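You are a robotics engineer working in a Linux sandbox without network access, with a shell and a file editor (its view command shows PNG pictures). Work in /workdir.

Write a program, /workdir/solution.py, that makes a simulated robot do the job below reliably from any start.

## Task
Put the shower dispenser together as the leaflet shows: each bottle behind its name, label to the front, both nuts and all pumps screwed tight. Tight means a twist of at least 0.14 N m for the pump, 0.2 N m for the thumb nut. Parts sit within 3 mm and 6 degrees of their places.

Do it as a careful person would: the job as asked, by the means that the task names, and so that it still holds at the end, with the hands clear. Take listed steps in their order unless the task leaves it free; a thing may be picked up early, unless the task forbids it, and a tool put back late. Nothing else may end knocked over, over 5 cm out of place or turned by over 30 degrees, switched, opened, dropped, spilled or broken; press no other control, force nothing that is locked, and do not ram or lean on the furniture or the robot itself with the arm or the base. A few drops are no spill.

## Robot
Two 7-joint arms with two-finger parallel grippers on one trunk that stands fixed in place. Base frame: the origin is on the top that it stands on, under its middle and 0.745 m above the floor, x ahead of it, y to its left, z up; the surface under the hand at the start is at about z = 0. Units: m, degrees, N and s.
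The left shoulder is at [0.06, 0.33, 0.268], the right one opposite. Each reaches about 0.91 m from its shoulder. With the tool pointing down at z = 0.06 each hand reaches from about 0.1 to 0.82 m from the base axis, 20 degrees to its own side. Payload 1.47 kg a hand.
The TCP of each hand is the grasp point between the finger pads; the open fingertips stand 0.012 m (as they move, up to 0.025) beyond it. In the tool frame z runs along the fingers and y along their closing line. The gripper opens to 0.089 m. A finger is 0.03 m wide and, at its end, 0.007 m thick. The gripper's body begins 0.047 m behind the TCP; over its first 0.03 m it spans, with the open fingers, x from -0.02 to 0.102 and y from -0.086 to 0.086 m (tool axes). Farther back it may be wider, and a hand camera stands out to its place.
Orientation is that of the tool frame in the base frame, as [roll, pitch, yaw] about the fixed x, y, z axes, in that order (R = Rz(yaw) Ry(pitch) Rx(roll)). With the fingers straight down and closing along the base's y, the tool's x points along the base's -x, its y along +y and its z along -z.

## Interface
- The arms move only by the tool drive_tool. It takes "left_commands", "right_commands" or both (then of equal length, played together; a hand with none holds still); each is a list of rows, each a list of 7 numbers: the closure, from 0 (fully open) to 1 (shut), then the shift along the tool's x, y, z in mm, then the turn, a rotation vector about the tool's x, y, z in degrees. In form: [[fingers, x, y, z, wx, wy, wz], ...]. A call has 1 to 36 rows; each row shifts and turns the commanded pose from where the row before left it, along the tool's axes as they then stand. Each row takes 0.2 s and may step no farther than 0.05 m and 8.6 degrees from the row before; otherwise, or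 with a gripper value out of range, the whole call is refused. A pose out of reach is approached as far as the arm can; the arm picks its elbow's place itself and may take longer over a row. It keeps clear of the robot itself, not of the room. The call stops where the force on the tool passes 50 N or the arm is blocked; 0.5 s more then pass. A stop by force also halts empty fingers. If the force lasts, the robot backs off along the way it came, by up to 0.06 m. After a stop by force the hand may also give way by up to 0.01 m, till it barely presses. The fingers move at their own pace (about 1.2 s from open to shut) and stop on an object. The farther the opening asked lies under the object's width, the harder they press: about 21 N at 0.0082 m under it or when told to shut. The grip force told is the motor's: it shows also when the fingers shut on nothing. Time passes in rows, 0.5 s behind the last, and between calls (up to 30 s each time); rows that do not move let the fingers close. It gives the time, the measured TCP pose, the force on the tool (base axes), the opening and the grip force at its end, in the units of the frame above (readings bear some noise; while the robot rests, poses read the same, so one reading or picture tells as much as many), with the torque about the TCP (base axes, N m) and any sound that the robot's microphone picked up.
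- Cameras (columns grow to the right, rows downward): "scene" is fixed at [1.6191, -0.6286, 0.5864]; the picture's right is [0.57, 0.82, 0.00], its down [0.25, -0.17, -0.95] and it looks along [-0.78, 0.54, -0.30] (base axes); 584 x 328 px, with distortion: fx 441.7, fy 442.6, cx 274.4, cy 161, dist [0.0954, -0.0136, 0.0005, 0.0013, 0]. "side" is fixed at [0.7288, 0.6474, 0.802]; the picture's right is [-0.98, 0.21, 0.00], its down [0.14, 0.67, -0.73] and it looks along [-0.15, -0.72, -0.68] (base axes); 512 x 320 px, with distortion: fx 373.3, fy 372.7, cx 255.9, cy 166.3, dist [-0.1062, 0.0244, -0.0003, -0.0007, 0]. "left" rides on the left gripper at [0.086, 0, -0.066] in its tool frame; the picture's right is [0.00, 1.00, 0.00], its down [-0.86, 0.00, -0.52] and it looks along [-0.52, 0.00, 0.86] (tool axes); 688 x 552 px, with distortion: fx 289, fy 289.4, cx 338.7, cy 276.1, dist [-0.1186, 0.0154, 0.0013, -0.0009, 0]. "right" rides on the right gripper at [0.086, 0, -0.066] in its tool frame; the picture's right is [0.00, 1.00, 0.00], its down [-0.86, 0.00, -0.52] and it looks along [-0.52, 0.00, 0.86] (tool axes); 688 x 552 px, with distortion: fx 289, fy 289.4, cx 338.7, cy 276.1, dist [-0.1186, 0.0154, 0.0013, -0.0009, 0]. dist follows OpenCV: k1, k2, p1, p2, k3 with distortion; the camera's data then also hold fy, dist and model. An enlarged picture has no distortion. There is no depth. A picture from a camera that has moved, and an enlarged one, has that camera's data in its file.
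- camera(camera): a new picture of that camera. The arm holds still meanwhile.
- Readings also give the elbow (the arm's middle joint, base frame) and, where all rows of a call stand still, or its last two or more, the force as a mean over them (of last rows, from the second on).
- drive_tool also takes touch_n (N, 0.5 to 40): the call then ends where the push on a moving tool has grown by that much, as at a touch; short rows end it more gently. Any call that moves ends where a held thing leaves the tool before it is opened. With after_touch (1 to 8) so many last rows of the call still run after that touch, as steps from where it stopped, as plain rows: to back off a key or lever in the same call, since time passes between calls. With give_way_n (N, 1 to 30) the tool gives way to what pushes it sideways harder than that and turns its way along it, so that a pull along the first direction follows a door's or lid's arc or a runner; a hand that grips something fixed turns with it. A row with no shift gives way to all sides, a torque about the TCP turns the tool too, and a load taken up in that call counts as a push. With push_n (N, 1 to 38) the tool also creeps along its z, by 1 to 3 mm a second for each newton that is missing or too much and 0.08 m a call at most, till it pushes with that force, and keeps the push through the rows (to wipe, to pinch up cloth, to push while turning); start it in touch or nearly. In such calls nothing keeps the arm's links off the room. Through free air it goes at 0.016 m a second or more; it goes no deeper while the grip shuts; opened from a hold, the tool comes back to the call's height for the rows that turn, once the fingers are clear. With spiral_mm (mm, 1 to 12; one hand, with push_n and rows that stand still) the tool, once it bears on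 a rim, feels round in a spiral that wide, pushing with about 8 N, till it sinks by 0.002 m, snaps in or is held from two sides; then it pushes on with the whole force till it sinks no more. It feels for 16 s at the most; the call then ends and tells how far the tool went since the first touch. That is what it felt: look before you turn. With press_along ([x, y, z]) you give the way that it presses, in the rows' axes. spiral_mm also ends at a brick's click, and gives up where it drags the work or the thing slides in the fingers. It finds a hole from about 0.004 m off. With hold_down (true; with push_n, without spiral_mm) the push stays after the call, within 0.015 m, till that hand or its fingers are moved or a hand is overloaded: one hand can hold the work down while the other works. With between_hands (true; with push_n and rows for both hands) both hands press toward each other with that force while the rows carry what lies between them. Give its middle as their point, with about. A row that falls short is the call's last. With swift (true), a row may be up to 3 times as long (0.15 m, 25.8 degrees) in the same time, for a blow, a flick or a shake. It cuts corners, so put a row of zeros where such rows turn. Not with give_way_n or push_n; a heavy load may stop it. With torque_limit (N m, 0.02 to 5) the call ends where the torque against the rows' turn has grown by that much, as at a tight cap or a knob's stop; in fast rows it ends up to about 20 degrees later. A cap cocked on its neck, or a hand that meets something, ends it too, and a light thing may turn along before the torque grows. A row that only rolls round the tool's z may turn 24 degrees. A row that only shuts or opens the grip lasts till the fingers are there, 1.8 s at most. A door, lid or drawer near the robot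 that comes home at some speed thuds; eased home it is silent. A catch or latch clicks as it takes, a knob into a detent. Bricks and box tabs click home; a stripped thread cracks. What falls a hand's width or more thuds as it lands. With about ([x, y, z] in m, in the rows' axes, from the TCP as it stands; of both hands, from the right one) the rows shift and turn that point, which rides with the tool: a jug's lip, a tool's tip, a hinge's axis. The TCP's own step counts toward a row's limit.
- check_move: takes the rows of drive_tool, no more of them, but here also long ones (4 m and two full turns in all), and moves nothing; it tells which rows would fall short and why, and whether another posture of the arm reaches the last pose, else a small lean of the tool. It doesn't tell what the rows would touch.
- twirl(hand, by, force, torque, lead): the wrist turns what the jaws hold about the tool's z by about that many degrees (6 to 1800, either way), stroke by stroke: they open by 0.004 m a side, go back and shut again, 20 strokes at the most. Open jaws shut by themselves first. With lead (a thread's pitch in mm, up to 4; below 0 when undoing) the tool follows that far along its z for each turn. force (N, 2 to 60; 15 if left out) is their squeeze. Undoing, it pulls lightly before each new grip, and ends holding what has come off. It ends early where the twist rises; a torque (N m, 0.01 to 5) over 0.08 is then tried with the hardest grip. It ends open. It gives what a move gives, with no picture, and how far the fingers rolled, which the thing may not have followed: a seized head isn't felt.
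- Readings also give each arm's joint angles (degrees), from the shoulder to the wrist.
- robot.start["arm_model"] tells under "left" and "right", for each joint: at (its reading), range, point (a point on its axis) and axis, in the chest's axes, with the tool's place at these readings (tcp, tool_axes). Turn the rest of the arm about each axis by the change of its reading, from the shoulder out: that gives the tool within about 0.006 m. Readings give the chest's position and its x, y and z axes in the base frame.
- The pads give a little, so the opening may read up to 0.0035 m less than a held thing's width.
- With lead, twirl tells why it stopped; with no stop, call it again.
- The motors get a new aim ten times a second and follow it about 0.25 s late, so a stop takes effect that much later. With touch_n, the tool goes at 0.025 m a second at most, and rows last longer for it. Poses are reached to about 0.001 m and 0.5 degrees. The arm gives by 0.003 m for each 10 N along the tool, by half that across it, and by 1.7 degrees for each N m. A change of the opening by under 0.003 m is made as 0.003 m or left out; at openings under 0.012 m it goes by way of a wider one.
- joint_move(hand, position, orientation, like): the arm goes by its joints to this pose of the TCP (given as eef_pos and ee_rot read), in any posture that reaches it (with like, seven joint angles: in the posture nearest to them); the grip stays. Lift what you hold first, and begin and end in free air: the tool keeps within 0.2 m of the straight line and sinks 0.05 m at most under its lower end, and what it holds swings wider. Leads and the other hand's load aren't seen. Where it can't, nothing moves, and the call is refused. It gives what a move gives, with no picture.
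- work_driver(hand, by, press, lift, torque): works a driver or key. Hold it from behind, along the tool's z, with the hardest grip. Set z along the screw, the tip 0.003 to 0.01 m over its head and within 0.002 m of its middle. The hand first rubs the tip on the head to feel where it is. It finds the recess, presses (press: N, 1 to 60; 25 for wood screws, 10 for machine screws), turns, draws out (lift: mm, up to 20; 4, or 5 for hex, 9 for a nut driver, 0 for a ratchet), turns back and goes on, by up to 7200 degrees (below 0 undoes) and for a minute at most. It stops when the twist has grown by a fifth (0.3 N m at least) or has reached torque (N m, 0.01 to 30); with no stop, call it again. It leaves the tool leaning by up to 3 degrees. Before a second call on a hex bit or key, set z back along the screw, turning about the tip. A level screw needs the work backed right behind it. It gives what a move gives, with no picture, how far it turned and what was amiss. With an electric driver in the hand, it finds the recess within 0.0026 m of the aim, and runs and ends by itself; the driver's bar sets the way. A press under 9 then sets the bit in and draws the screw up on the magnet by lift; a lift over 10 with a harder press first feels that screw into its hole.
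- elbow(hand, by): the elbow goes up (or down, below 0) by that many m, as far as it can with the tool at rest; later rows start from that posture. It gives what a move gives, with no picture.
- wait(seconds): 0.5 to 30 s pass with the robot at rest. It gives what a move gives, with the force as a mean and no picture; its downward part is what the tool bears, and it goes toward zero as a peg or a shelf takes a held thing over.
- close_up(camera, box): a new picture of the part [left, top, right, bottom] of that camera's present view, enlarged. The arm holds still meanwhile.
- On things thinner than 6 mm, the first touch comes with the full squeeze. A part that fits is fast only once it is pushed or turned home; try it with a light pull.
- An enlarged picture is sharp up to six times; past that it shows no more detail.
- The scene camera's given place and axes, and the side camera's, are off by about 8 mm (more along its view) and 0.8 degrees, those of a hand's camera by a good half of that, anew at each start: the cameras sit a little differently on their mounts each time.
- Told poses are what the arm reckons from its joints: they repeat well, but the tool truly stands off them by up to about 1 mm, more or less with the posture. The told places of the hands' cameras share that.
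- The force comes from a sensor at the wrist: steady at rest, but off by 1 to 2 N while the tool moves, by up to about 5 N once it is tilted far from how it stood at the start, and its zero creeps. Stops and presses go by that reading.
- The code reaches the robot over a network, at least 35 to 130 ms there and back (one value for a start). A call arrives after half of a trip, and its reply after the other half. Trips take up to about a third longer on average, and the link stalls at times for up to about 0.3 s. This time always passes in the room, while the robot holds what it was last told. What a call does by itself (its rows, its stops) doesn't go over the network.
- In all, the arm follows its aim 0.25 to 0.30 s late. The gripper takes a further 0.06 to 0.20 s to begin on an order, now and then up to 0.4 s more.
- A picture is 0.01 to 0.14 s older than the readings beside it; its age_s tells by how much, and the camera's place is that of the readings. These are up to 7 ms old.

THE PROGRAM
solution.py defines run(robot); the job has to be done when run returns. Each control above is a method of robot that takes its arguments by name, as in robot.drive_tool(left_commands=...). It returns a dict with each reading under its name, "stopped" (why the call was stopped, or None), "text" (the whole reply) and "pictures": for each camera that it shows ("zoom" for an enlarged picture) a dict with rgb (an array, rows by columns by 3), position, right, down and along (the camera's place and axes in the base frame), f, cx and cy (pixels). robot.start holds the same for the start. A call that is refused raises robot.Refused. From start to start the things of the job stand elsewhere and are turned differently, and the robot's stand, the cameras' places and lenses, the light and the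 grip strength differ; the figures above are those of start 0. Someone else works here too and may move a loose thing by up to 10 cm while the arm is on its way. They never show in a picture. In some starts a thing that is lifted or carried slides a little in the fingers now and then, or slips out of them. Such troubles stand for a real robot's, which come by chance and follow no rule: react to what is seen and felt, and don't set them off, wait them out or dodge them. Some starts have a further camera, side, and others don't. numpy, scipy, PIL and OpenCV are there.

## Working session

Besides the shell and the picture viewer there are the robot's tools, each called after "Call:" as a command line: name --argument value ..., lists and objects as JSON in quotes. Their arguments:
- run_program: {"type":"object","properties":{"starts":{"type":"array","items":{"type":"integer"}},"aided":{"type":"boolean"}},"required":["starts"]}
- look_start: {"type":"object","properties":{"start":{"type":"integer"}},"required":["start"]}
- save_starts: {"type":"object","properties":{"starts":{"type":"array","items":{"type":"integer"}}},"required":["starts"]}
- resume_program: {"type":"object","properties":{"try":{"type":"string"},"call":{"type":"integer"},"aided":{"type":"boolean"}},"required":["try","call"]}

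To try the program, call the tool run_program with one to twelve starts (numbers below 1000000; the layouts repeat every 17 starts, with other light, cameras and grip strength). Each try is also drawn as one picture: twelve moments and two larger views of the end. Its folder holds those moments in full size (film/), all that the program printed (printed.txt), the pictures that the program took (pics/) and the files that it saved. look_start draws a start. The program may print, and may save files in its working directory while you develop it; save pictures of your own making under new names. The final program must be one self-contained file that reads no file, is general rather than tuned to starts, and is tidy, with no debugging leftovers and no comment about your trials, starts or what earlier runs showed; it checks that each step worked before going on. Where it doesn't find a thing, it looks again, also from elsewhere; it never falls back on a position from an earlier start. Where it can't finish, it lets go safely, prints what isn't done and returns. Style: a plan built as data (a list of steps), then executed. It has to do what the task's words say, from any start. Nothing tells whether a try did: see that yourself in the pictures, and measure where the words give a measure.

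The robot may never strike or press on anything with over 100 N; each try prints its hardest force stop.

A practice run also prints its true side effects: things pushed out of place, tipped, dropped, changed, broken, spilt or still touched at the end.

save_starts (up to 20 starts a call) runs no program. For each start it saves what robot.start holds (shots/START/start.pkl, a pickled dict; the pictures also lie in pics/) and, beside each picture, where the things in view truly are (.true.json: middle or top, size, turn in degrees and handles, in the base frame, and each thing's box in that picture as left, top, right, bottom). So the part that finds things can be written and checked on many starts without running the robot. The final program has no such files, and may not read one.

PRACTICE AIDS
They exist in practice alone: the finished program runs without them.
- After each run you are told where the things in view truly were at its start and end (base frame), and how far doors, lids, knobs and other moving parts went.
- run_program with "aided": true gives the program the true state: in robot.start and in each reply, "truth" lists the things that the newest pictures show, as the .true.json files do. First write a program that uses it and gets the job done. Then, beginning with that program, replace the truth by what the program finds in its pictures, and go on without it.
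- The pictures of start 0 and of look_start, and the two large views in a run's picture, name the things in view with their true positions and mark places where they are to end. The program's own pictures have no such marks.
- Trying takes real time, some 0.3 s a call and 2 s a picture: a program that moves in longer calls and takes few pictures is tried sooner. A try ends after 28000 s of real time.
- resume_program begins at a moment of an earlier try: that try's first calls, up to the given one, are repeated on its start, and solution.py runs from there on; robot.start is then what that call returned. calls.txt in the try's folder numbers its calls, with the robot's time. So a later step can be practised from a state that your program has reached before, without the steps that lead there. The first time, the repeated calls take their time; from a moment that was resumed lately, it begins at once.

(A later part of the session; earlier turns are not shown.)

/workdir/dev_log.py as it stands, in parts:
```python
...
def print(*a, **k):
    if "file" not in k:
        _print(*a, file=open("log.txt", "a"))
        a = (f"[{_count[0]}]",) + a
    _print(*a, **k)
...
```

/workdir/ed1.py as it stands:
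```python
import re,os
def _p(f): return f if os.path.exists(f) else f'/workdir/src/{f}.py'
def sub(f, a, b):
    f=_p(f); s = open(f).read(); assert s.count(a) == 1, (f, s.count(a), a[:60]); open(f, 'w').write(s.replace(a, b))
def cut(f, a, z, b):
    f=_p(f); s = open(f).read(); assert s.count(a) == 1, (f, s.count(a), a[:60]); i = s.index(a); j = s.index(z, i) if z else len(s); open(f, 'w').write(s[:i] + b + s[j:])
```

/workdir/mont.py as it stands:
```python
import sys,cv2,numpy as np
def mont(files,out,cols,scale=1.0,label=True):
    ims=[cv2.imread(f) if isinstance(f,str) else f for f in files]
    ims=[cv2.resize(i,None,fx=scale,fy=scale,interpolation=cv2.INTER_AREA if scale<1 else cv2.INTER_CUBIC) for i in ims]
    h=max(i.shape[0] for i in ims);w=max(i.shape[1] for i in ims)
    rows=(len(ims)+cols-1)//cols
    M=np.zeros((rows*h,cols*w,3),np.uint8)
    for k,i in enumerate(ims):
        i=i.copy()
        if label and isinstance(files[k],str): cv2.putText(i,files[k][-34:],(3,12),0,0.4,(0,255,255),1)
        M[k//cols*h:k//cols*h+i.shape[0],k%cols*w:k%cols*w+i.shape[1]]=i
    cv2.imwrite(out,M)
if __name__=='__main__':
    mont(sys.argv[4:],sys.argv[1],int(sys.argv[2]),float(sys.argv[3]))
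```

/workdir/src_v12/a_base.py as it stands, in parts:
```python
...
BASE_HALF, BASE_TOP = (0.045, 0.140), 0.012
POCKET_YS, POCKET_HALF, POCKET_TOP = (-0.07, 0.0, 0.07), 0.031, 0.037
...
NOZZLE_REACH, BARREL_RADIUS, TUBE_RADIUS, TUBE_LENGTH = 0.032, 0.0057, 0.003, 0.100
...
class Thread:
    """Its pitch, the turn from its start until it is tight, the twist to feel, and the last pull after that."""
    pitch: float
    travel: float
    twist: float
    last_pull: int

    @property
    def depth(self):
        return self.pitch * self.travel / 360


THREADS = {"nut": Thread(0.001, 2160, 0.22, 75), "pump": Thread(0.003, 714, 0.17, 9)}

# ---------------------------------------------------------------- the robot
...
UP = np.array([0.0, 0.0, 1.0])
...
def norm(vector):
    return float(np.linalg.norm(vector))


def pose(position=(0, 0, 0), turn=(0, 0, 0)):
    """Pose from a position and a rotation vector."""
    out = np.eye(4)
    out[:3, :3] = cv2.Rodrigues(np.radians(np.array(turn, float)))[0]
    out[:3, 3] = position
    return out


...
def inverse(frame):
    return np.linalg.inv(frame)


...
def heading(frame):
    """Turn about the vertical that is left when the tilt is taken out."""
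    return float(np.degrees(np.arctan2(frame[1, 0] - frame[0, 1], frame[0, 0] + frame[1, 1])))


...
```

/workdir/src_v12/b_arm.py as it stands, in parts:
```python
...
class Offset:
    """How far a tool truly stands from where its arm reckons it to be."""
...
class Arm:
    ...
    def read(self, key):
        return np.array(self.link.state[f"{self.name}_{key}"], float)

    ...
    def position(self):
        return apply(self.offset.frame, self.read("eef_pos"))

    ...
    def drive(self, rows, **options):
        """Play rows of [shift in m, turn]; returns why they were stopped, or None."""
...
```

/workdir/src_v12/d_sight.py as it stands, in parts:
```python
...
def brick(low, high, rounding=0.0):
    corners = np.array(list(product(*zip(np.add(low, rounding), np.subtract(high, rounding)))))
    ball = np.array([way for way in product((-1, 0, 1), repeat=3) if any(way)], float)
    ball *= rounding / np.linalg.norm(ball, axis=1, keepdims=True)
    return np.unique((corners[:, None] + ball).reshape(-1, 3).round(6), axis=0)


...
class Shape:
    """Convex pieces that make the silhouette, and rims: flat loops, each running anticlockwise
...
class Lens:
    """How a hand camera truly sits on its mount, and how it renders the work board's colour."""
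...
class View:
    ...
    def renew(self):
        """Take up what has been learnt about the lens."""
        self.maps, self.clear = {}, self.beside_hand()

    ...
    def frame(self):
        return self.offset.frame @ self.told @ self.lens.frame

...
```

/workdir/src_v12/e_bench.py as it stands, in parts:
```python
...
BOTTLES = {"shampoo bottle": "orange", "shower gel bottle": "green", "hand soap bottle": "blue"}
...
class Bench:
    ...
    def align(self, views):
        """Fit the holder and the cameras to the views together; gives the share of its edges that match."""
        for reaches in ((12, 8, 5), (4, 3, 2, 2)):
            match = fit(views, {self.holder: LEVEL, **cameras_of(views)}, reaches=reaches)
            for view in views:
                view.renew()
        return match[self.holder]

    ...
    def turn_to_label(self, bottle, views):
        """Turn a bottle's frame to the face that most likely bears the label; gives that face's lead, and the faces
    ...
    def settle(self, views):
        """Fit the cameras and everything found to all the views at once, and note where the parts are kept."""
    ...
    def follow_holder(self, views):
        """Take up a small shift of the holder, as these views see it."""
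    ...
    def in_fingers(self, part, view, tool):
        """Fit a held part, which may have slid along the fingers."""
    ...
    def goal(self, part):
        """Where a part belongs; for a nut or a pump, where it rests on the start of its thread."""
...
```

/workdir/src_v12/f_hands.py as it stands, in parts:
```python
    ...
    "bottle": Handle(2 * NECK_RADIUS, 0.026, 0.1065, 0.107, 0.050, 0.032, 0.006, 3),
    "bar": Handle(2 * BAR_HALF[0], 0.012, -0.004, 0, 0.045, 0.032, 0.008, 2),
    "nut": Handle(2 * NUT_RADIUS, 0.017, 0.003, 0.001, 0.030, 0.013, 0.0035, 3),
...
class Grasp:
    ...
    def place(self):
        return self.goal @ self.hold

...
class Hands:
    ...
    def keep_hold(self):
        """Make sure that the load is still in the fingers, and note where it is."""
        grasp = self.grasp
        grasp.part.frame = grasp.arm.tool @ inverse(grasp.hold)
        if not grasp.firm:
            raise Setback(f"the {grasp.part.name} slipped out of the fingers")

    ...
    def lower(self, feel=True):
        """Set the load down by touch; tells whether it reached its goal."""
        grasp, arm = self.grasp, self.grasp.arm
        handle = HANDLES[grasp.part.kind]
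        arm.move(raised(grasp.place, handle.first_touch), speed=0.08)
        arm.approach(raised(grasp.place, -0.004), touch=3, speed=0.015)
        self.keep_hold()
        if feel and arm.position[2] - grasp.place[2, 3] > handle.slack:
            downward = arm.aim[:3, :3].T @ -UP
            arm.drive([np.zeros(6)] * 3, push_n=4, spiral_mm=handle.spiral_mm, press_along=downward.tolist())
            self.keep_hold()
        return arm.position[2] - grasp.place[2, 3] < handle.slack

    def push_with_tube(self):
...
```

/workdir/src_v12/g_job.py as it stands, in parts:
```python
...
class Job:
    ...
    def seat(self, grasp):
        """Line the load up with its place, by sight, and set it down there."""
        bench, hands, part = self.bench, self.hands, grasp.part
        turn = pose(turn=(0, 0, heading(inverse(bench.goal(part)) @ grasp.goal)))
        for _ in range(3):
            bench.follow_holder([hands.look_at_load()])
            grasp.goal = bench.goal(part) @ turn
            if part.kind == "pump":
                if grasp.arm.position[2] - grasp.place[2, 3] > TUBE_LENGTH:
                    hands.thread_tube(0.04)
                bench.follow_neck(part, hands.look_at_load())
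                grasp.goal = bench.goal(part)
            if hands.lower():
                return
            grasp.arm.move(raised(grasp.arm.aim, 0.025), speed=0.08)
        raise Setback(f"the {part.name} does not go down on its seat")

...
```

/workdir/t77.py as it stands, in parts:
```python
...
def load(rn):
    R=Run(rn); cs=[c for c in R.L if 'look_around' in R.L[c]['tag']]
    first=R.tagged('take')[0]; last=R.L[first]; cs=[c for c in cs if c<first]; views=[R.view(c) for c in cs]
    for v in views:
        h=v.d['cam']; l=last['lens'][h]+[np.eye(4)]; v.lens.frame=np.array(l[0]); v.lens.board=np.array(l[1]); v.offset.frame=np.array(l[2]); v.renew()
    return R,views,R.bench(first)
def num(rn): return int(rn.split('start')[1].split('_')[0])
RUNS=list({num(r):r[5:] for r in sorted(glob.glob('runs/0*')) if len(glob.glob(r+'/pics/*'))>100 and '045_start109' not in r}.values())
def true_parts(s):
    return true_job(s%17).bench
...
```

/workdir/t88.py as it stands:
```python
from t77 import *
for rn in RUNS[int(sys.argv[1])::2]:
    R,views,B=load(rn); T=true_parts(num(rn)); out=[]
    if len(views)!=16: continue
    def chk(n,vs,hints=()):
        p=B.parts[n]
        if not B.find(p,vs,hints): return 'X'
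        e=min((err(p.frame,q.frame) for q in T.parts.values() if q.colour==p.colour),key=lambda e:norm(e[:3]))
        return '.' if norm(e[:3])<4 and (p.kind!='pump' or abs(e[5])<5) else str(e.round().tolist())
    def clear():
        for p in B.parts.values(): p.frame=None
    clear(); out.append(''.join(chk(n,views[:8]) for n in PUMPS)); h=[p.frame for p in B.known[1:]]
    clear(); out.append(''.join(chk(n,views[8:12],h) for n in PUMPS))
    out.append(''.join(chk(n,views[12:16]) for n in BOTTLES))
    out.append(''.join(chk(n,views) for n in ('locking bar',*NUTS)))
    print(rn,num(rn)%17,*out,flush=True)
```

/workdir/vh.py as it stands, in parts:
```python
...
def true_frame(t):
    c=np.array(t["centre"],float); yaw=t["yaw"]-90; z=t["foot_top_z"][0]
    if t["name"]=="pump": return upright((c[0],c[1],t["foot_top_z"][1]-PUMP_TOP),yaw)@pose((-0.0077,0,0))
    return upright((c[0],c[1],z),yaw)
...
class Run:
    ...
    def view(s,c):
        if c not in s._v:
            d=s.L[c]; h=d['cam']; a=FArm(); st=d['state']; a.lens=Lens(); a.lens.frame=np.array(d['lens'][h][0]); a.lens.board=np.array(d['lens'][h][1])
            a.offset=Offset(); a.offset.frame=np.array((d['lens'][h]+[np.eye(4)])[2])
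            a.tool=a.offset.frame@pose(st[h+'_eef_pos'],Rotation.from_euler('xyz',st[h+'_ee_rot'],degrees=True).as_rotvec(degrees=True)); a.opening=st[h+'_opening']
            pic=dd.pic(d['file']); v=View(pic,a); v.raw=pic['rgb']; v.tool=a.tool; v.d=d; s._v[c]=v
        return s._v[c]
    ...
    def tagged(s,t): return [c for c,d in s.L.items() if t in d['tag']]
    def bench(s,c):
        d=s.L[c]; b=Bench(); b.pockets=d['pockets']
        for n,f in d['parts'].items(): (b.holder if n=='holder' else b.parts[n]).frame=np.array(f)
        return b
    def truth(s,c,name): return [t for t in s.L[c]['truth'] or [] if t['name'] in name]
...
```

```bash
cd /workdir && cat > t104.py <<'EOF'
from t39 import *
def shape(lift,rnd):
    return Shape([brick((-BASE_HALF[0], -BASE_HALF[1], lift), (*BASE_HALF, BASE_TOP), rnd),
        *[brick((-POCKET_HALF, y - POCKET_HALF, 0.003), (POCKET_HALF, y + POCKET_HALF, POCKET_TOP)) for y in POCKET_YS]])
V=[(0,.002),(.001,.002),(.002,.002),(0.001,.003)]
rows=[]
for run in sorted(os.listdir('runs')):
    if not run[:3].isdigit() or int(run[:3])<43 or not os.path.exists(f'runs/{run}/truth.jsonl'): continue
    R=Run(run); name='locking bar'
    cs=[c for c in R.tagged('look_at_load<seat') if .04<R.L[c]['state'][R.L[c]['cam']+'_opening']<.047]
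    if not cs or not R.truth(cs[0],name): continue
    c=cs[0]; v=R.view(c); row=[]
    th=[t for k in R.L if k<=c for t in R.truth(k,'dispenser holder')][-1]
    for k,var in enumerate([None]+V):
        B=R.bench(c); p=B.parts[name]; B.in_fingers(p,v,v.tool)
        if var:
            G['SHAPES']['holder']=shape(*var)
            try: B.follow_holder([v])
            except Setback: print('setback')
        H0=B.holder.frame; rot=H0[:2,:2].T
        row+=list(rot@((true_frame(R.truth(c,name)[0])-p.frame)[:2,3]-(np.array(th['centre'][:2])-H0[:2,3]))*1000)
    rows.append(row); print(run,R.L[c]['cam'][0],len(cs),np.array(row))
np.set_printoptions(precision=2); A=np.array(rows); print(len(A),A.mean(0),np.sqrt((A**2).mean(0)),np.abs(A).max(0))
EOF
time python3 t104.py
```

```text
043_start63 r 1 [-0.6  0.2 -0.6  0.2 -0.6  0.2 -0.6  0.2 -0.6  0.2]
043_start64 r 1 [-0.2  0.2 -0.2  0.2 -0.2  0.2 -0.2  0.2 -0.2  0.2]
043_start66 l 1 [-0.8  0.1 -0.8  0.1 -0.8  0.1 -0.8  0.1 -0.8  0.1]
043_start67 r 1 [-1.1 -0.3 -1.1 -0.3 -1.1 -0.3 -1.1 -0.3 -1.1 -0.3]
043_start69 l 1 [-0.5 -1.  -0.5 -1.  -0.5 -1.  -0.5 -1.  -0.5 -1. ]
043_start78 l 1 [-0.8  0.  -0.8  0.  -0.8  0.  -0.8  0.  -0.8  0. ]
044_start63 r 1 [-1.   0.1 -1.   0.1 -1.   0.1 -1.   0.1 -1.   0.1]
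044_start71 r 1 [-1.4  0.2 -1.4  0.2 -1.4  0.2 -1.4  0.2 -1.4  0.2]
044_start77 r 1 [0.  1.1 0.  1.1 0.  1.1 0.  1.1 0.  1.1]
044_start8 r 1 [-1.6 -0.  -1.6 -0.  -1.6 -0.  -1.6 -0.  -1.6 -0. ]
045_start104 l 1 [-0.7 -0.7 -0.7 -0.7 -0.7 -0.7 -0.7 -0.7 -0.7 -0.7]
045_start107 l 1 [0.1 0.7 0.1 0.7 0.1 0.7 0.1 0.7 0.1 0.7]
045_start108 r 1 [-1.2 -1.5 -1.2 -1.5 -1.2 -1.5 -1.2 -1.5 -1.2 -1.5]
045_start115 r 1 [-1.3 -0.  -1.3 -0.  -1.3 -0.  -1.3 -0.  -1.3 -0. ]
046_start108 r 1 [-1.9 -1.1 -1.9 -1.1 -1.9 -1.1 -1.9 -1.1 -1.9 -1.1]
046_start109 r 1 [0.  0.3 0.  0.3 0.  0.3 0.  0.3 0.  0.3]
046_start110 r 1 [-0.4  0.6 -0.4  0.6 -0.4  0.6 -0.4  0.6 -0.4  0.6]
046_start111 l 1 [-0.4  0.6 -0.4  0.6 -0.4  0.6 -0.4  0.6 -0.4  0.6]
046_start112 r 1 [-0.6 -0.2 -0.6 -0.2 -0.6 -0.2 -0.6 -0.2 -0.6 -0.2]
046_start113 r 1 [-0.3 -0.1 -0.3 -0.1 -0.3 -0.1 -0.3 -0.1 -0.3 -0.1]
046_start114 r 1 [-1.1 -1.1 -1.1 -1.1 -1.1 -1.1 -1.1 -1.1 -1.1 -1.1]
046_start60 l 2 [-0.5 -1.9 -0.5 -1.9 -0.5 -1.9 -0.5 -1.9 -0.5 -1.9]
047_start86 l 1 [-0.8 -0.5 -0.8 -0.5 -0.8 -0.5 -0.8 -0.5 -0.8 -0.5]
047_start87 l 1 [-0.1  0.4 -0.1  0.4 -0.1  0.4 -0.1  0.4 -0.1  0.4]
047_start90 l 1 [ 0.3 -0.3  0.3 -0.3  0.3 -0.3  0.3 -0.3  0.3 -0.3]
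047_start91 r 1 [-1.8  0.2 -1.8  0.2 -1.8  0.2 -1.8  0.2 -1.8  0.2]
047_start96 r 1 [-1.  -0.6 -1.  -0.6 -1.  -0.6 -1.  -0.6 -1.  -0.6]
047_start97 r 1 [-0.4 -1.1 -0.4 -1.1 -0.4 -1.1 -0.4 -1.1 -0.4 -1.1]
047_start99 r 1 [-0.8  0.2 -0.8  0.2 -0.8  0.2 -0.8  0.2 -0.8  0.2]
049_start11 r 1 [-1.8  0.4 -1.8  0.4 -1.8  0.4 -1.8  0.4 -1.8  0.4]
049_start122 r 1 [-1.2  0.  -1.2  0.  -1.2  0.  -1.2  0.  -1.2  0. ]
049_start131 r 1 [-1.7 -0.8 -1.7 -0.8 -1.7 -0.8 -1.7 -0.8 -1.7 -0.8]
049_start29 r 1 [-0.9 -1.1 -0.9 -1.1 -0.9 -1.1 -0.9 -1.1 -0.9 -1.1]
049_start48 r 1 [-0.5  0.8 -0.5  0.8 -0.5  0.8 -0.5  0.8 -0.5  0.8]
049_start56 l 1 [-0.3  0.7 -0.3  0.7 -0.3  0.7 -0.3  0.7 -0.3  0.7]
050_start38 r 1 [-0.9  0.  -0.9  0.  -0.9  0.  -0.9  0.  -0.9  0. ]
050_start39 l 1 [-1.4  0.4 -1.4  0.4 -1.4  0.4 -1.4  0.4 -1.4  0.4]
050_start41 r 1 [-1.1 -0.6 -1.1 -0.6 -1.1 -0.6 -1.1 -0.6 -1.1 -0.6]
050_start42 r 1 [-0.8  1.5 -0.8  1.5 -0.8  1.5 -0.8  1.5 -0.8  1.5]
050_start44 r 1 [-0.1 -0.5 -0.1 -0.5 -0.1 -0.5 -0.1 -0.5 -0.1 -0.5]
050_start65 r 1 [-1.1  0.2 -1.1  0.2 -1.1  0.2 -1.1  0.2 -1.1  0.2]
050_start74 r 1 [-1. -0. -1. -0. -1. -0. -1. -0. -1. -0.]
050_start83 r 1 [ 0.7 -1.1  0.7 -1.1  0.7 -1.1  0.7 -1.1  0.7 -1.1]
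051_start43 l 9 [-0.4 -2.4 -0.4 -2.4 -0.4 -2.4 -0.4 -2.4 -0.4 -2.4]
051_start45 r 1 [-1.   0.7 -1.   0.7 -1.   0.7 -1.   0.7 -1.   0.7]
051_start68 r 1 [-0.7 -0.2 -0.7 -0.2 -0.7 -0.2 -0.7 -0.2 -0.7 -0.2]
051_start74 r 1 [-1.8 -0.2 -1.8 -0.2 -1.8 -0.2 -1.8 -0.2 -1.8 -0.2]
051_start83 r 1 [0.5 0.3 0.5 0.3 0.5 0.3 0.5 0.3 0.5 0.3]
48 [-0.76 -0.15 -0.76 -0.15 -0.76 -0.15 -0.76 -0.15 -0.76 -0.15] [0.97 0.77 0.97 0.77 0.97 0.77 0.97 0.77 0.97 0.77] [1.86 2.4  1.86 2.4  1.86 2.4  1.86 2.4  1.86 2.4 ]
real	0m51.286s
user	0m51.160s
sys	0m0.227s
```

```bash
cd /workdir && cat lg.sh && grep -n "spiral" runs/051_start43/calls.txt | cut -c1-420 | head -20; cat runs/051_start43/printed.txt | grep -v '^{' | cut -c1-200 | head -40
```

```text
#!/bin/bash
# lg.sh rundir from to
awk -v a=$2 -v b=$3 '{ if ($1 ~ /^[0-9]+$/) n=$1; if (n>=a && n<=b) print }' runs/$1/log.txt | sed 's/; the commanded pose[^|]*//; s/the force on the tool changed by as much as was asked/TOUCH/; s/ hand)/)/' | cut -c1-${4:-330}
[110] NOTE heard: thud
[112] STAGED FALL of locking bar [0.478, 0.018, 0.19]
[112] lay the locking bar over the necks: the left hand did not arrive (the held thing left the tool)
[180] lay the locking bar over the necks: the locking bar does not go down on its seat
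[223] lay the locking bar over the necks: the locking bar does not go down on its seat
[308] NOTE heard: thud
[310] STAGED FALL of pump 1 [0.461, -0.009, 0.297]
[310] set pump 1 on its thread: the left hand did not arrive (the held thing left the tool)
[423] NOTE heard: thud
[425] STAGED FALL of pump 2 [0.477, 0.097, 0.297]
[425] set pump 2 on its thread: the left hand did not arrive (the held thing left the tool)
[465] NOTE the left upper arm leant on something, up to 9 N
[545] The dispenser is put together.
[545] real time 1441 cpu 156 turned []
```

```bash
cd /workdir && cat dev_log.py dd.py; (python3 t88.py 0 > v/t88_0.txt 2>&1 &) ; echo started
```

```text
# ==== dev only
import json as _json, traceback as _tb, time as _time, sys as _sys, pickle as _pk
_count = [0]; _truth = [None]; _job = [None]
_act = Link.act
def _callers():
    f = _sys._getframe(2); out = []
    while f:
        if f.f_code.co_name not in ("look", "_logged", "run", "act", "wrapped"): out.append(f.f_code.co_name)
        if len(out) == 2: break
        f = f.f_back
    return "<".join(out)
def _logged(self, control, **arguments):
    _count[0] += 1
    log = open("log.txt", "a")
    try:
        r = _act(self, control, **arguments)
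    except Setback as s:
        print(_count[0], control, "REFUSED", s, file=log); raise
    h = arguments.get("hand") or arguments.get("camera") or ("left" if "left_commands" in arguments else "right")
    if r.get("pictures"):
        tag = _callers(); _truth[0] = r.get("truth")
        b = _job[0].bench
        with open("truth.jsonl", "a") as f:
            f.write(_json.dumps({"call": _count[0], "tag": tag, "cams": list(r["pictures"]), "cam": h, "truth": r.get("truth"),
                "state": {k: v for k, v in self.state.items() if k.startswith(h)},
                "lens": {a.name: [a.lens.frame, a.lens.board, a.offset.frame] for a in _job[0].hands.arms},
                "parts": {p.name: p.frame for p in b.known}, "pockets": b.pockets}, default=lambda o: np.asarray(o).tolist()) + "\n")
        print(_count[0], control, h, tag, file=log)
    elif h + "_eef_pos" in r:
        ex = [x for x in r["text"].split("\n") if not x.startswith(("t:", "left_", "right_", "chest", "left joints", "right joints"))]
        rows = arguments.get(h + "_commands", [])
        opts = {k: (np.round(np.array(v, float), 2).tolist()) for k, v in arguments.items() if not k.endswith("_commands") and k not in ("hand", "position", "orientation", "like")}
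        print(_count[0], "%.0f" % r.get("t", 0), h[0], control[:5], len(rows), opts or "", r[h + "_eef_pos"], r[h + "_ee_rot"], "F", r[h + "_contact_force"], "M", r[h + "_moment"],
              "op", r[h + "_opening"], r[h + "_finger_force"], "j", [round(x) for x in r[h + "_joint angles"]][::2], " | ".join(ex), file=log)
        if "leant" in r["text"] or "thud" in r["text"] or "crack" in r["text"]: print("NOTE", " | ".join(ex)[:150])
    return r
Link.act = _logged
_print = print
def print(*a, **k):
    if "file" not in k:
        _print(*a, file=open("log.txt", "a"))
        a = (f"[{_count[0]}]",) + a
    _print(*a, **k)
def _note(*a): _print("  #", *a, file=open("log.txt", "a"))
def _d(a, b):
    d = inverse(a) @ b; return np.round(np.r_[d[:3, 3] * 1000, turn_of(d)], 1).tolist()
_fit = fit; _last = [None]
def fit(*a, **k):
    r = _fit(*a, **k); _last[0] = {p.name: round(m, 2) for p, m in r.items()}; return r
def _wrap(cls, name, part_of):
    inner = getattr(cls, name)
    def wrapped(self, *a, **k):
        p = part_of(self, a); before = p.frame
        try: r = inner(self, *a, **k)
        except Setback: _note(name, p.name, "SETBACK", _last[0]); raise
        _note(name, p.name, r if r is None or isinstance(r, (bool, np.bool_)) else round(r, 2), _last[0],
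              _d(before, p.frame) if before is not None and p.frame is not None else None if p.frame is None else ("at", _d(self.holder.frame, p.frame)))
        return r
    setattr(cls, name, wrapped)
_wrap(Bench, "recheck", lambda s, a: a[0]); _wrap(Bench, "in_fingers", lambda s, a: a[0]); _wrap(Bench, "find", lambda s, a: a[0])
_wrap(Bench, "follow_holder", lambda s, a: s.holder); _wrap(Bench, "follow_neck", lambda s, a: s.bottle_under(a[0])); _wrap(Bench, "calibrate", lambda s, a: s.holder)
_init = Job.__init__
def _i(self, robot): _job[0] = self; _init(self, robot)
Job.__init__ = _i
def _titled(title, action):
    def go(job, *a):
        _note("STEP", title); action(job, *a)
        if title.startswith("screw"): _note("turned", round(job.bench.parts[a[0]].screwed))
    return go
PLAN = [(s[0], _titled(s[0], s[1]), *s[2:]) for s in PLAN]
_run = run
def run(robot):
    t0 = _time.time()
    try:
        _run(robot)
    except Exception:
        print(_tb.format_exc())
    b = _job[0].bench
    for p in b.known[1:]: _note("end", p.name, _d(b.holder.frame, p.frame))
    print("real time", round(_time.time() - t0), "cpu", round(_time.process_time()), "turned", [round(p.screwed) for p in b.parts.values() if p.screwed])
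import json,glob,numpy as np,cv2,os
def load(run):
    """pictures of a run with tag, truth, readings"""
    run=run if run.startswith('/') else '/workdir/runs/'+run
    fs=[f for f in sorted(glob.glob(run+'/pics/*.png'),key=lambda f:int(os.path.basename(f).split('_')[0])) if not os.path.basename(f).startswith('000_')]
    out=[]
    if not fs: return [json.loads(l) for l in open(run+'/truth.jsonl')]
    for f,l in zip(fs,open(run+'/truth.jsonl')):
        d=json.loads(l); d['file']=f; assert d['cams'][0] in f,(f,d['cams']); out.append(d)
    return out
def pic(f):
    d=json.load(open(f[:-4]+'.json')); d['rgb']=cv2.imread(f)[:,:,::-1].copy(); d['file']=f; return d
started
```

```bash
cd /workdir && grep -h "spiral" runs/051_start43/log.txt | cut -c1-520 | head -12; echo; grep -h "spiral_mm': 2" runs/04*/log.txt runs/037*/log.txt runs/050*/log.txt | sed 's/.*"j"//; s/.* j \[[^]]*\]//' | cut -c1-260 | head -60
```

```text
169 344 l drive 3 {'push_n': 4.0, 'spiral_mm': 2.0, 'press_along': [0.01, -0.0, 1.0]} [0.4641, 0.0171, 0.1692] [179.8, 0.1, -90.5] F [0.7, -0.5, 2.1] M [-0.24, -0.06, 0.04] op 0.0437 27.5 j [31, 7, -2, -52] the left tool went since the first touch: [-0.0007, 0.0003, 0.0]
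174 365 l drive 3 {'push_n': 4.0, 'spiral_mm': 2.0, 'press_along': [0.01, -0.0, 1.0]} [0.4673, 0.0176, 0.1618] [179.6, 0.6, -90.5] F [0.5, 0.5, 0.3] M [-0.09, 0.05, 0.01] op 0.0437 27.3 j [30, 8, -2, -51] the left tool went since the first touch: [0.0026, 0.0004, -0.0075] | stopped in row 3 (left hand): it sank and bears again, or is held from two sides; the commanded pose is now the measured one
179 386 l drive 3 {'push_n': 4.0, 'spiral_mm': 2.0, 'press_along': [0.01, -0.01, 1.0]} [0.4643, 0.0182, 0.1689] [179.9, 1.0, -89.9] F [0.2, -0.3, 2.7] M [-0.05, 0.06, 0.0] op 0.0437 27.2 j [30, 9, -3, -50] the left tool went since the first touch: [-0.0001, 0.0014, 0.0002]
212 457 l drive 3 {'push_n': 4.0, 'spiral_mm': 2.0, 'press_along': [0.0, -0.01, 1.0]} [0.4633, 0.0175, 0.1689] [179.9, 0.0, -89.0] F [0.5, 0.0, 1.3] M [-0.23, 0.07, 0.01] op 0.0437 27.8 j [33, 5, -1, -50] the left tool went since the first touch: [-0.0013, 0.0006, -0.0001]
217 479 l drive 3 {'push_n': 4.0, 'spiral_mm': 2.0, 'press_along': [0.01, -0.01, 1.0]} [0.4663, 0.0181, 0.1694] [179.8, 0.1, -90.4] F [-0.5, 0.2, 0.9] M [-0.26, 0.02, -0.03] op 0.0437 28.0 j [31, 6, -2, -52] the left tool went since the first touch: [0.0018, 0.0008, 0.0004]
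222 500 l drive 3 {'push_n': 4.0, 'spiral_mm': 2.0, 'press_along': [0.01, -0.01, 1.0]} [0.4675, 0.0177, 0.1614] [179.6, 0.7, -91.1] F [-0.3, 0.6, 0.3] M [-0.1, 0.05, 0.0] op 0.0437 27.5 j [30, 8, -2, -52] the left tool went since the first touch: [0.0022, 0.0008, -0.0074] | stopped in row 3 (left hand): it sank and bears again, or is held from two sides; the commanded pose is now the measured one
255 571 l drive 3 {'push_n': 4.0, 'spiral_mm': 2.0, 'press_along': [0.0, -0.01, 1.0]} [0.4649, 0.016, 0.1693] [-180.0, 0.0, -90.5] F [1.0, 0.2, 2.6] M [-0.08, 0.09, 0.07] op 0.0441 27.5 j [30, 8, -2, -51] the left tool went since the first touch: [-0.0003, -0.0005, 0.0002]
260 593 l drive 3 {'push_n': 4.0, 'spiral_mm': 2.0, 'press_along': [0.0, -0.0, 1.0]} [0.4638, 0.0163, 0.169] [-180.0, 0.2, -89.1] F [1.3, 0.0, 2.3] M [-0.08, 0.02, 0.0] op 0.0437 27.7 j [30, 9, -2, -50] the left tool went since the first touch: [-0.0006, 0.0002, 0.0001]
265 604 l drive 3 {'push_n': 4.0, 'spiral_mm': 2.0, 'press_along': [0.01, -0.01, 1.0]} [0.4652, 0.0198, 0.1502] [179.5, 2.4, -90.4] F [0.3, 0.6, -1.0] M [-0.1, 0.04, 0.01] op 0.0437 27.6 j [30, 9, -5, -49] the left tool went since the first touch: [0.001, 0.0026, -0.0113] | stopped in row 3 (left hand): it sank and bears again, or is held from two sides; the commanded pose is now the measured one

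 the right tool went since the first touch: [0.0014, -0.0003, -0.0119] | stopped in row 3 (right hand): it sank and bears again, or is held from two sides; the commanded pose is now the measured one
 the left tool went since the first touch: [0.0003, -0.0006, -0.0057] | stopped in row 3 (left hand): it sank and bears again, or is held from two sides; the commanded pose is now the measured one
 the right tool went since the first touch: [0.0015, -0.001, -0.0126] | stopped in row 3 (right hand): it sank and bears again, or is held from two sides; the commanded pose is now the measured one
 the left tool went since the first touch: [0.0006, 0.0011, 0.0001] | stopped in row 3 (left hand): it sank and bears again, or is held from two sides; the commanded pose is now the measured one
 the right tool went since the first touch: [0.0019, -0.0002, -0.0001]
 the left tool went since the first touch: [0.0013, 0.002, -0.0078] | stopped in row 3 (left hand): it sank and bears again, or is held from two sides; the commanded pose is now the measured one
 the left tool went since the first touch: [0.0006, 0.001, -0.0105] | stopped in row 3 (left hand): it sank and bears again, or is held from two sides; the commanded pose is now the measured one
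 the left tool went since the first touch: [-0.0001, 0.0006, -0.0135] | stopped in row 3 (left hand): it sank and bears again, or is held from two sides; the commanded pose is now the measured one
```

```bash
cd /workdir && cat > t105.py <<'EOF'
from t39 import *
def shape(lift,rnd):
    return Shape([brick((-BASE_HALF[0], -BASE_HALF[1], lift), (*BASE_HALF, BASE_TOP), rnd),
        *[brick((-POCKET_HALF, y - POCKET_HALF, 0.003), (POCKET_HALF, y + POCKET_HALF, POCKET_TOP)) for y in POCKET_YS]])
V=[(0,.002),(.0015,.002)]
rows=[]
for run in sorted(os.listdir('runs')):
    if run[:3] not in ('046','049','050','051'): continue
    R=Run(run); name='locking bar'
    cs=[c for c in R.tagged('look_at_load<seat') if .04<R.L[c]['state'][R.L[c]['cam']+'_opening']<.047]
    if not cs or not R.truth(cs[0],name): continue
    first=R.tagged('take')[0]; vs=[R.view(c) for c in R.L if 'look_around' in R.L[c]['tag'] and c<first]
    c=cs[0]; v=R.view(c); row=[]
    th=[t for k in R.L if k<=c for t in R.truth(k,'dispenser holder')][-1]
    for var in V:
        G['SHAPES']['holder']=shape(*var)
        L={}
        for h in ('left','right'):
            l=R.L[first]['lens'][h]; a=Lens(); a.frame=np.array(l[0]); a.board=np.array(l[1]); o=Offset(); o.frame=np.array(l[2]); L[h]=a,o
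        for w in vs+[v]: w.lens,w.offset=L[w.d['cam']]; w.renew()
        B=R.bench(first); B.align(vs); B.settle(vs); v.renew()
        B2=R.bench(c); p=B2.parts[name]; B2.in_fingers(p,v,v.tool)
        H0=B.holder.frame; rot=H0[:2,:2].T
        eb=rot@(true_frame(R.truth(c,name)[0])-p.frame)[:2,3]*1000; eh=rot@(np.array(th['centre'][:2])-H0[:2,3])*1000
        row+=list(eb-eh)+list(eh)
    rows.append(row); print(run,R.L[c]['cam'][0],len(cs),np.array(row),flush=True); R._v.clear()
np.set_printoptions(precision=2); A=np.array(rows); print(len(A),A.mean(0),np.sqrt((A**2).mean(0)),np.abs(A).max(0))
EOF
time python3 t105.py
```

```text
046_start108 r 1 [-1.2 -1.8 -0.1  0.9 -1.1 -1.8 -0.1  0.9]
046_start109 r 1 [ 0.4  0.2  0.3 -0.2  0.4  0.2  0.3 -0.2]
046_start110 r 1 [-0.3  0.5  0.5  0.3 -0.3  0.5  0.5  0.3]
046_start111 l 1 [-0.4  0.7  0.8 -0.5 -0.4  0.7  0.8 -0.5]
046_start112 r 1 [-0.6  0.   0.3  0.1 -0.6  0.   0.3  0.1]
046_start113 r 1 [ 0.1 -0.  -0.  -0.9  0.1 -0.  -0.1 -0.9]
046_start114 r 1 [-1.5 -1.   0.2 -0.2 -1.5 -1.   0.2 -0.2]
046_start60 l 2 [ 0.  -1.4 -0.3  0.6  0.  -1.2 -0.3  0.5]
049_start11 r 1 [-0.5  0.5  0.1  0.3 -0.5  0.5  0.1  0.2]
049_start122 r 1 [-1.1  0.4  0.2 -0.1 -1.   0.4  0.2 -0.1]
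049_start131 r 1 [-1.1 -0.6  0.3  0.1 -1.1 -0.6  0.3  0. ]
049_start29 r 1 [-0.5 -0.6 -0.5 -0.1 -0.6 -0.6 -0.5 -0.1]
049_start48 r 1 [-0.1  1.1 -0.  -0.5 -0.2  1.1  0.  -0.5]
049_start56 l 1 [ 0.3  0.9 -0.3 -0.7  0.3  0.9 -0.3 -0.7]
050_start38 r 1 [-0.7  0.5  0.8 -0.3 -0.7  0.5  0.8 -0.3]
050_start39 l 1 [-0.4  0.5 -0.5 -0.4 -0.4  0.6 -0.5 -0.4]
050_start41 r 1 [-0.5  0.3 -0.5 -0.5 -0.5  0.2 -0.5 -0.5]
050_start42 r 1 [ 0.1  1.7 -0.  -0.4  0.1  1.7 -0.  -0.3]
050_start44 r 1 [ 0.1 -0.2  0.5  0.4  0.1 -0.2  0.5  0.4]
050_start65 r 1 [-0.5  0.3 -0.5  0.3 -0.5  0.2 -0.5  0.3]
050_start74 r 1 [-1.   0.1  0.9 -0.  -1.   0.1  0.9 -0.1]
050_start83 r 1 [ 0.1 -0.4 -0.2 -0.4  0.1 -0.4 -0.3 -0.4]
051_start43 l 9 [ 0.1 -2.1  0.4  1.5  0.1 -2.1  0.4  1.4]
051_start45 r 1 [-0.3  1.1  0.2  0.1 -0.3  1.1  0.2  0.1]
051_start68 r 1 [-0.7  0.2  0.2  0.  -0.6  0.3  0.1  0. ]
051_start74 r 1 [-0.9 -0.2  0.9 -0.1 -0.9 -0.2  0.9 -0.1]
051_start83 r 1 [ 0.2  0.9 -0.2 -0.4  0.2  0.9 -0.3 -0.3]
27 [-0.4   0.06  0.13 -0.04 -0.4   0.07  0.12 -0.04] [0.63 0.87 0.44 0.49 0.63 0.85 0.44 0.48] [1.47 2.15 0.93 1.48 1.46 2.07 0.94 1.42]
real	5m50.455s
user	6m2.066s
sys	0m1.351s
```

```bash
cd /workdir && cat > e26.py <<'EOF'
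from ed1 import *
sub('f_hands','''        if feel and arm.position[2] - grasp.place[2, 3] > handle.slack:
            downward = arm.aim[:3, :3].T @ -UP
            arm.drive([np.zeros(6)] * 3, push_n=4, spiral_mm=handle.spiral_mm, press_along=downward.tolist())
            self.keep_hold()
        return arm.position[2] - grasp.place[2, 3] < handle.slack
''','''        while feel and grasp.height > handle.slack:
            before, downward = grasp.height, arm.aim[:3, :3].T @ -UP
            arm.drive([np.zeros(6)] * 3, push_n=4, spiral_mm=handle.spiral_mm, press_along=downward.tolist())
            self.keep_hold()
            feel = grasp.height < before - 0.002
        return grasp.height < handle.slack
''')
sub('f_hands','''    @property
    def firm(self):''','''    @property
    def height(self):
        """How far the load still is above its goal."""
        return self.arm.position[2] - self.place[2, 3]

    @property
    def firm(self):''')
sub('f_hands','0.045, 0.032, 0.008, 2)','0.045, 0.032, 0.008, 3)')
sub('g_job','if grasp.arm.position[2] - grasp.place[2, 3] > TUBE_LENGTH:','if grasp.height > TUBE_LENGTH:')
EOF
python3 e26.py; cat v/t88_0.txt; grep -h "spiral_mm': [34]" runs/04*/log.txt runs/037*/log.txt runs/05*/log.txt | sed "s/.*'spiral_mm': \([0-9]\).*} \(\[[^]]*\]\).* op \([0-9.]*\).* j \[[^]]*\]/\1 \2 \3/" | cut -c1-190 | sort | awk 'NR%3==0' | head -50
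```

```text
036_start19 2 ..[1.0, 1.0, 0.0, -0.0, -0.0, 7.0] ... ... ...
036_start32 15 ... ... ... ...
037_start47 13 ... ... ... ...
037_start51 0 ... ... ... ...
037_start53 2 ... ... ... ...
042_start55 4 ... ... ... ...
042_start57 6 ... ... ... ...
042_start59 8 ... ... ... ...
042_start61 10 ... ... ... ...
3 [0.3621, -0.0082, 0.1561] 0.0232 the right tool went since the first touch: [-0.0017, 0.0019, 0.0005]
3 [0.364, -0.008, 0.1518] 0.0232 the right tool went since the first touch: [0.0001, 0.0017, 0.0002]
3 [0.3658, -0.0116, 0.1512] 0.023 the right tool went since the first touch: [0.0012, -0.0017, -0.0002]
3 [0.3724, 0.0745, 0.1672] 0.0252 the left tool went since the first touch: [0.0, 0.0002, -0.0001] | stopped in row 3 (left hand): it sank and bears again, or is held from two sides; the com
3 [0.4126, 0.0379, 0.1503] 0.0241 the right tool went since the first touch: [0.002, -0.0026, -0.0044]
3 [0.4601, 0.0901, 0.1509] 0.0232 the right tool went since the first touch: [-0.0021, 0.0009, 0.0003]
3 [0.4633, 0.0885, 0.1509] 0.0232 the right tool went since the first touch: [0.0001, -0.0003, -0.0207] | stopped in row 3 (right hand): it sank and bears again, or is held from two sides; t
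3 [0.4654, 0.087, 0.152] 0.0232 the right tool went since the first touch: [0.0008, -0.0009, -0.0204] | stopped in row 3 (right hand): it sank and bears again, or is held from two sides; the
3 [0.5056, -0.0583, 0.1518] 0.0233 the right tool went since the first touch: [0.0, 0.0023, 0.0]
3 [0.5128, 0.0696, 0.1511] 0.0231 the right tool went since the first touch: [-0.0029, -0.0013, -0.0001]
3 [0.5134, -0.1496, 0.1671] 0.0251 the left tool went since the first touch: [-0.0002, 0.0004, -0.0001] | stopped in row 3 (left hand): it sank and bears again, or is held from two sides; th
3 [0.515, -0.0295, 0.1501] 0.0239 the right tool went since the first touch: [0.0013, 0.0006, -0.001]
3 [0.5154, 0.0008, 0.1504] 0.0232 the right tool went since the first touch: [0.0003, -0.0002, -0.0204] | stopped in row 3 (right hand): it sank and bears again, or is held from two sides; t
3 [0.5164, 0.0916, 0.1642] 0.0257 the left tool went since the first touch: [-0.001, 0.0003, -0.0061] | stopped in row 3 (left hand): it sank and bears again, or is held from two sides; the 
3 [0.5169, -0.0527, 0.167] 0.0254 the left tool went since the first touch: [0.0008, -0.0004, 0.0001] | stopped in row 3 (left hand): it sank and bears again, or is held from two sides; the 
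3 [0.5183, -0.0524, 0.1513] 0.0232 the right tool went since the first touch: [0.003, -0.0033, 0.0005]
4 [0.3646, -0.0122, 0.1741] 0.0329 the right tool went since the first touch: [-0.0026, -0.0008, -0.0058] | stopped in row 3 (right hand): it sank and bears again, or is held from two sides;
4 [0.4642, -0.0511, 0.1734] 0.0328 the left tool went since the first touch: [-0.0026, 0.0004, -0.0059] | stopped in row 3 (left hand): it sank and bears again, or is held from two sides; th
4 [0.4656, 0.0911, 0.173] 0.0326 the left tool went since the first touch: [-0.0026, 0.0012, -0.006] | stopped in row 3 (left hand): it sank and bears again, or is held from two sides; the c
4 [0.4682, -0.0493, 0.1732] 0.0326 the left tool went since the first touch: [-0.0008, 0.0017, -0.0058] | stopped in row 3 (left hand): it sank and bears again, or is held from two sides; th
4 [0.5137, 0.0703, 0.1728] 0.0328 the left tool went since the first touch: [-0.0024, 0.0003, -0.006] | stopped in row 3 (left hand): it sank and bears again, or is held from two sides; the 
4 [0.5146, 0.1371, 0.1744] 0.0328 the left tool went since the first touch: [-0.0026, -0.0031, -0.0055] | stopped in row 3 (left hand): it sank and bears again, or is held from two sides; th
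4 [0.515, 0.04, 0.1734] 0.0328 the left tool went since the first touch: [-0.0012, -0.0001, -0.0004]
4 [0.516, 0.1399, 0.1739] 0.0328 the left tool went since the first touch: [-0.0026, -0.0007, -0.0056] | stopped in row 3 (left hand): it sank and bears again, or is held from two sides; the
4 [0.5166, 0.0697, 0.1729] 0.0328 the right tool went since the first touch: [-0.0019, -0.0007, -0.001]
4 [0.5182, -0.0314, 0.174] 0.0328 the left tool went since the first touch: [0.0022, -0.0011, 0.0002]
```

```bash
cd /workdir && cat t101.py; echo ----; cat t100.py; echo; python3 - <<'EOF'
import re,glob
src=''.join(open(f).read() for f in sorted(glob.glob('/workdir/src/[a-g]_*.py')))
import collections
c=collections.Counter(re.findall(r'[A-Za-z_][A-Za-z_0-9]*',src))
import ast
t=ast.parse(src); names=set()
for n in ast.walk(t):
    if isinstance(n,(ast.FunctionDef,ast.ClassDef)): names.add(n.name)
    if isinstance(n,ast.Name) and isinstance(n.ctx,ast.Store): names.add(n.id)
    if isinstance(n,ast.Attribute) and isinstance(n.ctx,ast.Store): names.add(n.attr)
    if isinstance(n,ast.arg): names.add(n.arg)
    if isinstance(n,ast.alias): names.add(n.asname or n.name)
print([n for n in names if c[n]<2])
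L=[len(l) for l in src.split('\n')]; print(max(L),sum(l>120 for l in L))
EOF
```

```text
from t39 import *
for run in sys.argv[1:]:
    R=Run(run); T=LE[int(run.split('start')[1])%17][0]; last=None; print(run)
    for c,d in R.L.items():
        if 'holder' not in d['parts']: continue
        f=np.array(d['parts']['holder']); e=np.r_[(f-T)[:3,3]*1000,wrap(heading(f)-heading(T))]
        if (last is None or np.abs(e-last).max()>.3) and c<330: print(' ',c,prev if last is not None else '',e,*[np.r_[np.array(d['lens'][h][0])[:3,3]*1000,turn_of(np.array(d['lens'][h][0])),np.array(d['lens'][h][2])[:2,3]*1000] for h in ('left','right') if c<70]); last=e
        prev=d['cam']+' '+d['tag'][:14]
----
from t39 import *
from mont import mont
R=Run('051_start43'); ims=[]
for c in (160,166):
    B=R.bench(c); p=B.parts['locking bar']; v=R.view(c)
    B.recheck(p,[v]) if c==160 else B.in_fingers(p,v,v.tool)
    print(err(p.frame,true_frame(R.truth(c,'locking bar')[0])),R.truth(c,'locking bar')[0]['centre'],np.round(p.frame[:3,3],4).tolist())
    ims.append(draw(v,[p]+[B.parts[n] for n in BOTTLES]+[B.holder],B.known,1,None,found=False))
for h in ('left','right'): print(h,err(np.array(R.L[160]['lens'][h][0]),np.eye(4)),np.array(R.L[160]['lens'][h][2])[:3,3]*1000)
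mont(ims,'v/u.png',2)

[]
127 19
```

```bash
cd /workdir && cat > t106.py <<'EOF'
from t77 import *
A=[]
for rn in RUNS:
    R,views,B=load(rn); T=true_parts(num(rn)); out=[]
    for n in BOTTLES:
        p=B.parts[n]; t=T.parts[n].frame
        if norm((p.frame-t)[:2,3])>.01: out.append('moved'); continue
        p.frame=p.frame@pose(turn=(0,0,90)); lead,_=B.turn_to_label(p,views[:16]); e=heading(inverse(t)@p.frame)
        out.append(f'{lead:.2f}'+(' WRONG' if abs(e)>20 else '')); A.append(lead)
    if any('WRONG' in o or o=='moved' or float(o[:4])<.3 for o in out): print(rn,num(rn)%17,out,flush=True)
print(len(A),np.percentile(A,[0,10,50]).round(2).tolist())
EOF
time python3 t106.py; cat v/t88_0.txt
```

```text
036_start19 2 ['0.24', '0.48', '0.54']
036_start23 6 ['0.23', '0.91', '0.00 WRONG']
036_start32 15 ['0.12', '0.26', '0.00 WRONG']
036_start4 4 ['0.19', '0.46', '0.00 WRONG']
037_start47 13 ['0.14', '0.45', '0.53']
049_start48 14 ['0.20', '0.48', '0.00 WRONG']
037_start49 15 ['0.00 WRONG', '0.19', '0.00 WRONG']
037_start50 16 ['0.14', '0.45', '2.39']
037_start51 0 ['0.09', '0.46', '2.06']
037_start52 1 ['0.13', '0.44', '0.00 WRONG']
037_start53 2 ['0.22', '0.47', '0.49']
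037_start54 3 ['0.18', '0.40', '0.00 WRONG']
042_start55 4 ['0.17', '0.46', '0.00 WRONG']
049_start56 5 ['1.81', '0.50', '0.00 WRONG']
042_start57 6 ['0.20', '0.94', '0.00 WRONG']
042_start58 7 ['0.08', '0.43', '0.04']
042_start59 8 ['0.22', '0.47', '2.43']
046_start60 9 ['0.12', '0.42', '0.00 WRONG']
042_start61 10 ['0.22', '0.50', '2.53']
042_start62 11 ['0.15', '0.45', '0.08']
044_start63 12 ['0.76', '0.67', '0.00 WRONG']
043_start64 13 ['0.14', '0.45', '0.62']
043_start66 15 ['0.13', '0.35', '0.00 WRONG']
043_start69 1 ['0.14', '0.43', '0.00 WRONG']
044_start71 3 ['0.09', '0.38', '0.00 WRONG']
044_start77 9 ['0.18', '0.47', '0.00 WRONG']
043_start78 10 ['0.24', '0.48', '2.49']
044_start8 8 ['0.19', '0.46', '2.48']
045_start102 0 ['0.14', '0.46', '2.17']
045_start103 1 ['0.16', '0.43', '0.00 WRONG']
045_start104 2 ['0.22', '0.45', '0.50']
045_start107 5 ['1.53', '0.45', '0.00 WRONG']
046_start108 6 ['0.27', '0.97', '0.00 WRONG']
045_start115 13 ['0.14', '0.45', '0.61']
045_start116 14 ['0.21', '0.47', '0.00 WRONG']
046_start109 7 ['0.05', '0.45', '0.02']
046_start110 8 ['0.20', '0.47', '2.31']
046_start111 9 ['0.14', '0.49', '0.00 WRONG']
046_start112 10 ['0.22', '0.50', '2.73']
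046_start113 11 ['0.17', '0.47', '0.08']
048_start114 12 ['0.75', '0.82', '0.00 WRONG']
047_start86 1 ['0.16', '0.48', '0.00 WRONG']
047_start87 2 ['0.24', '0.50', '0.46']
047_start90 5 ['1.80', '0.44', '0.00 WRONG']
047_start91 6 ['0.31', '1.02', '0.00 WRONG']
047_start95 10 ['0.22', '0.51', '2.23']
047_start96 11 ['0.21', '0.46', '0.04']
048_start97 12 ['0.72', '0.91', '0.00 WRONG']
047_start99 14 ['0.18', '0.51', '0.00 WRONG']
049_start122 3 ['0.21', '0.39', '0.00 WRONG']
048_start125 6 ['0.28', '1.18', '0.00 WRONG']
048_start128 9 ['0.17', '0.46', '0.00 WRONG']
048_start129 10 ['0.22', '0.50', '2.15']
049_start131 12 ['0.72', '0.93', '0.00 WRONG']
048_start134 15 ['0.24', '0.42', '0.00 WRONG']
049_start11 11 ['0.18', '0.50', '0.06']
049_start29 12 ['0.71', '0.92', '0.00 WRONG']
050_start38 4 ['0.21', '0.50', '0.00 WRONG']
050_start39 5 ['1.79', '0.47', '0.00 WRONG']
050_start41 7 ['0.05', '0.47', '0.05']
050_start42 8 ['0.21', '0.50', '1.85']
050_start44 10 ['0.21', '0.48', '2.28']
051_start65 14 ['0.22', '0.47', '0.00 WRONG']
051_start74 6 ['0.27', '0.99', '0.00 WRONG']
051_start83 15 ['0.25', '0.37', '0.00 WRONG']
051_start43 9 ['0.13', '0.46', '0.00 WRONG']
051_start45 11 ['0.21', '0.48', '0.07']
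051_start68 0 ['0.10', '0.47', '2.01']
207 [0.0, 0.0, 0.26]
036_start19 2 ..[1.0, 1.0, 0.0, -0.0, -0.0, 7.0] ... ... ...
036_start32 15 ... ... ... ...
037_start47 13 ... ... ... ...
037_start51 0 ... ... ... ...
037_start53 2 ... ... ... ...
042_start55 4 ... ... ... ...
042_start57 6 ... ... ... ...
042_start59 8 ... ... ... ...
042_start61 10 ... ... ... ...
044_start63 12 ... ... ... ...
043_start66 15 ... ... ... ...
043_start69 1 ... ... ... ...
real	1m22.794s
user	1m18.646s
sys	0m1.291s
```

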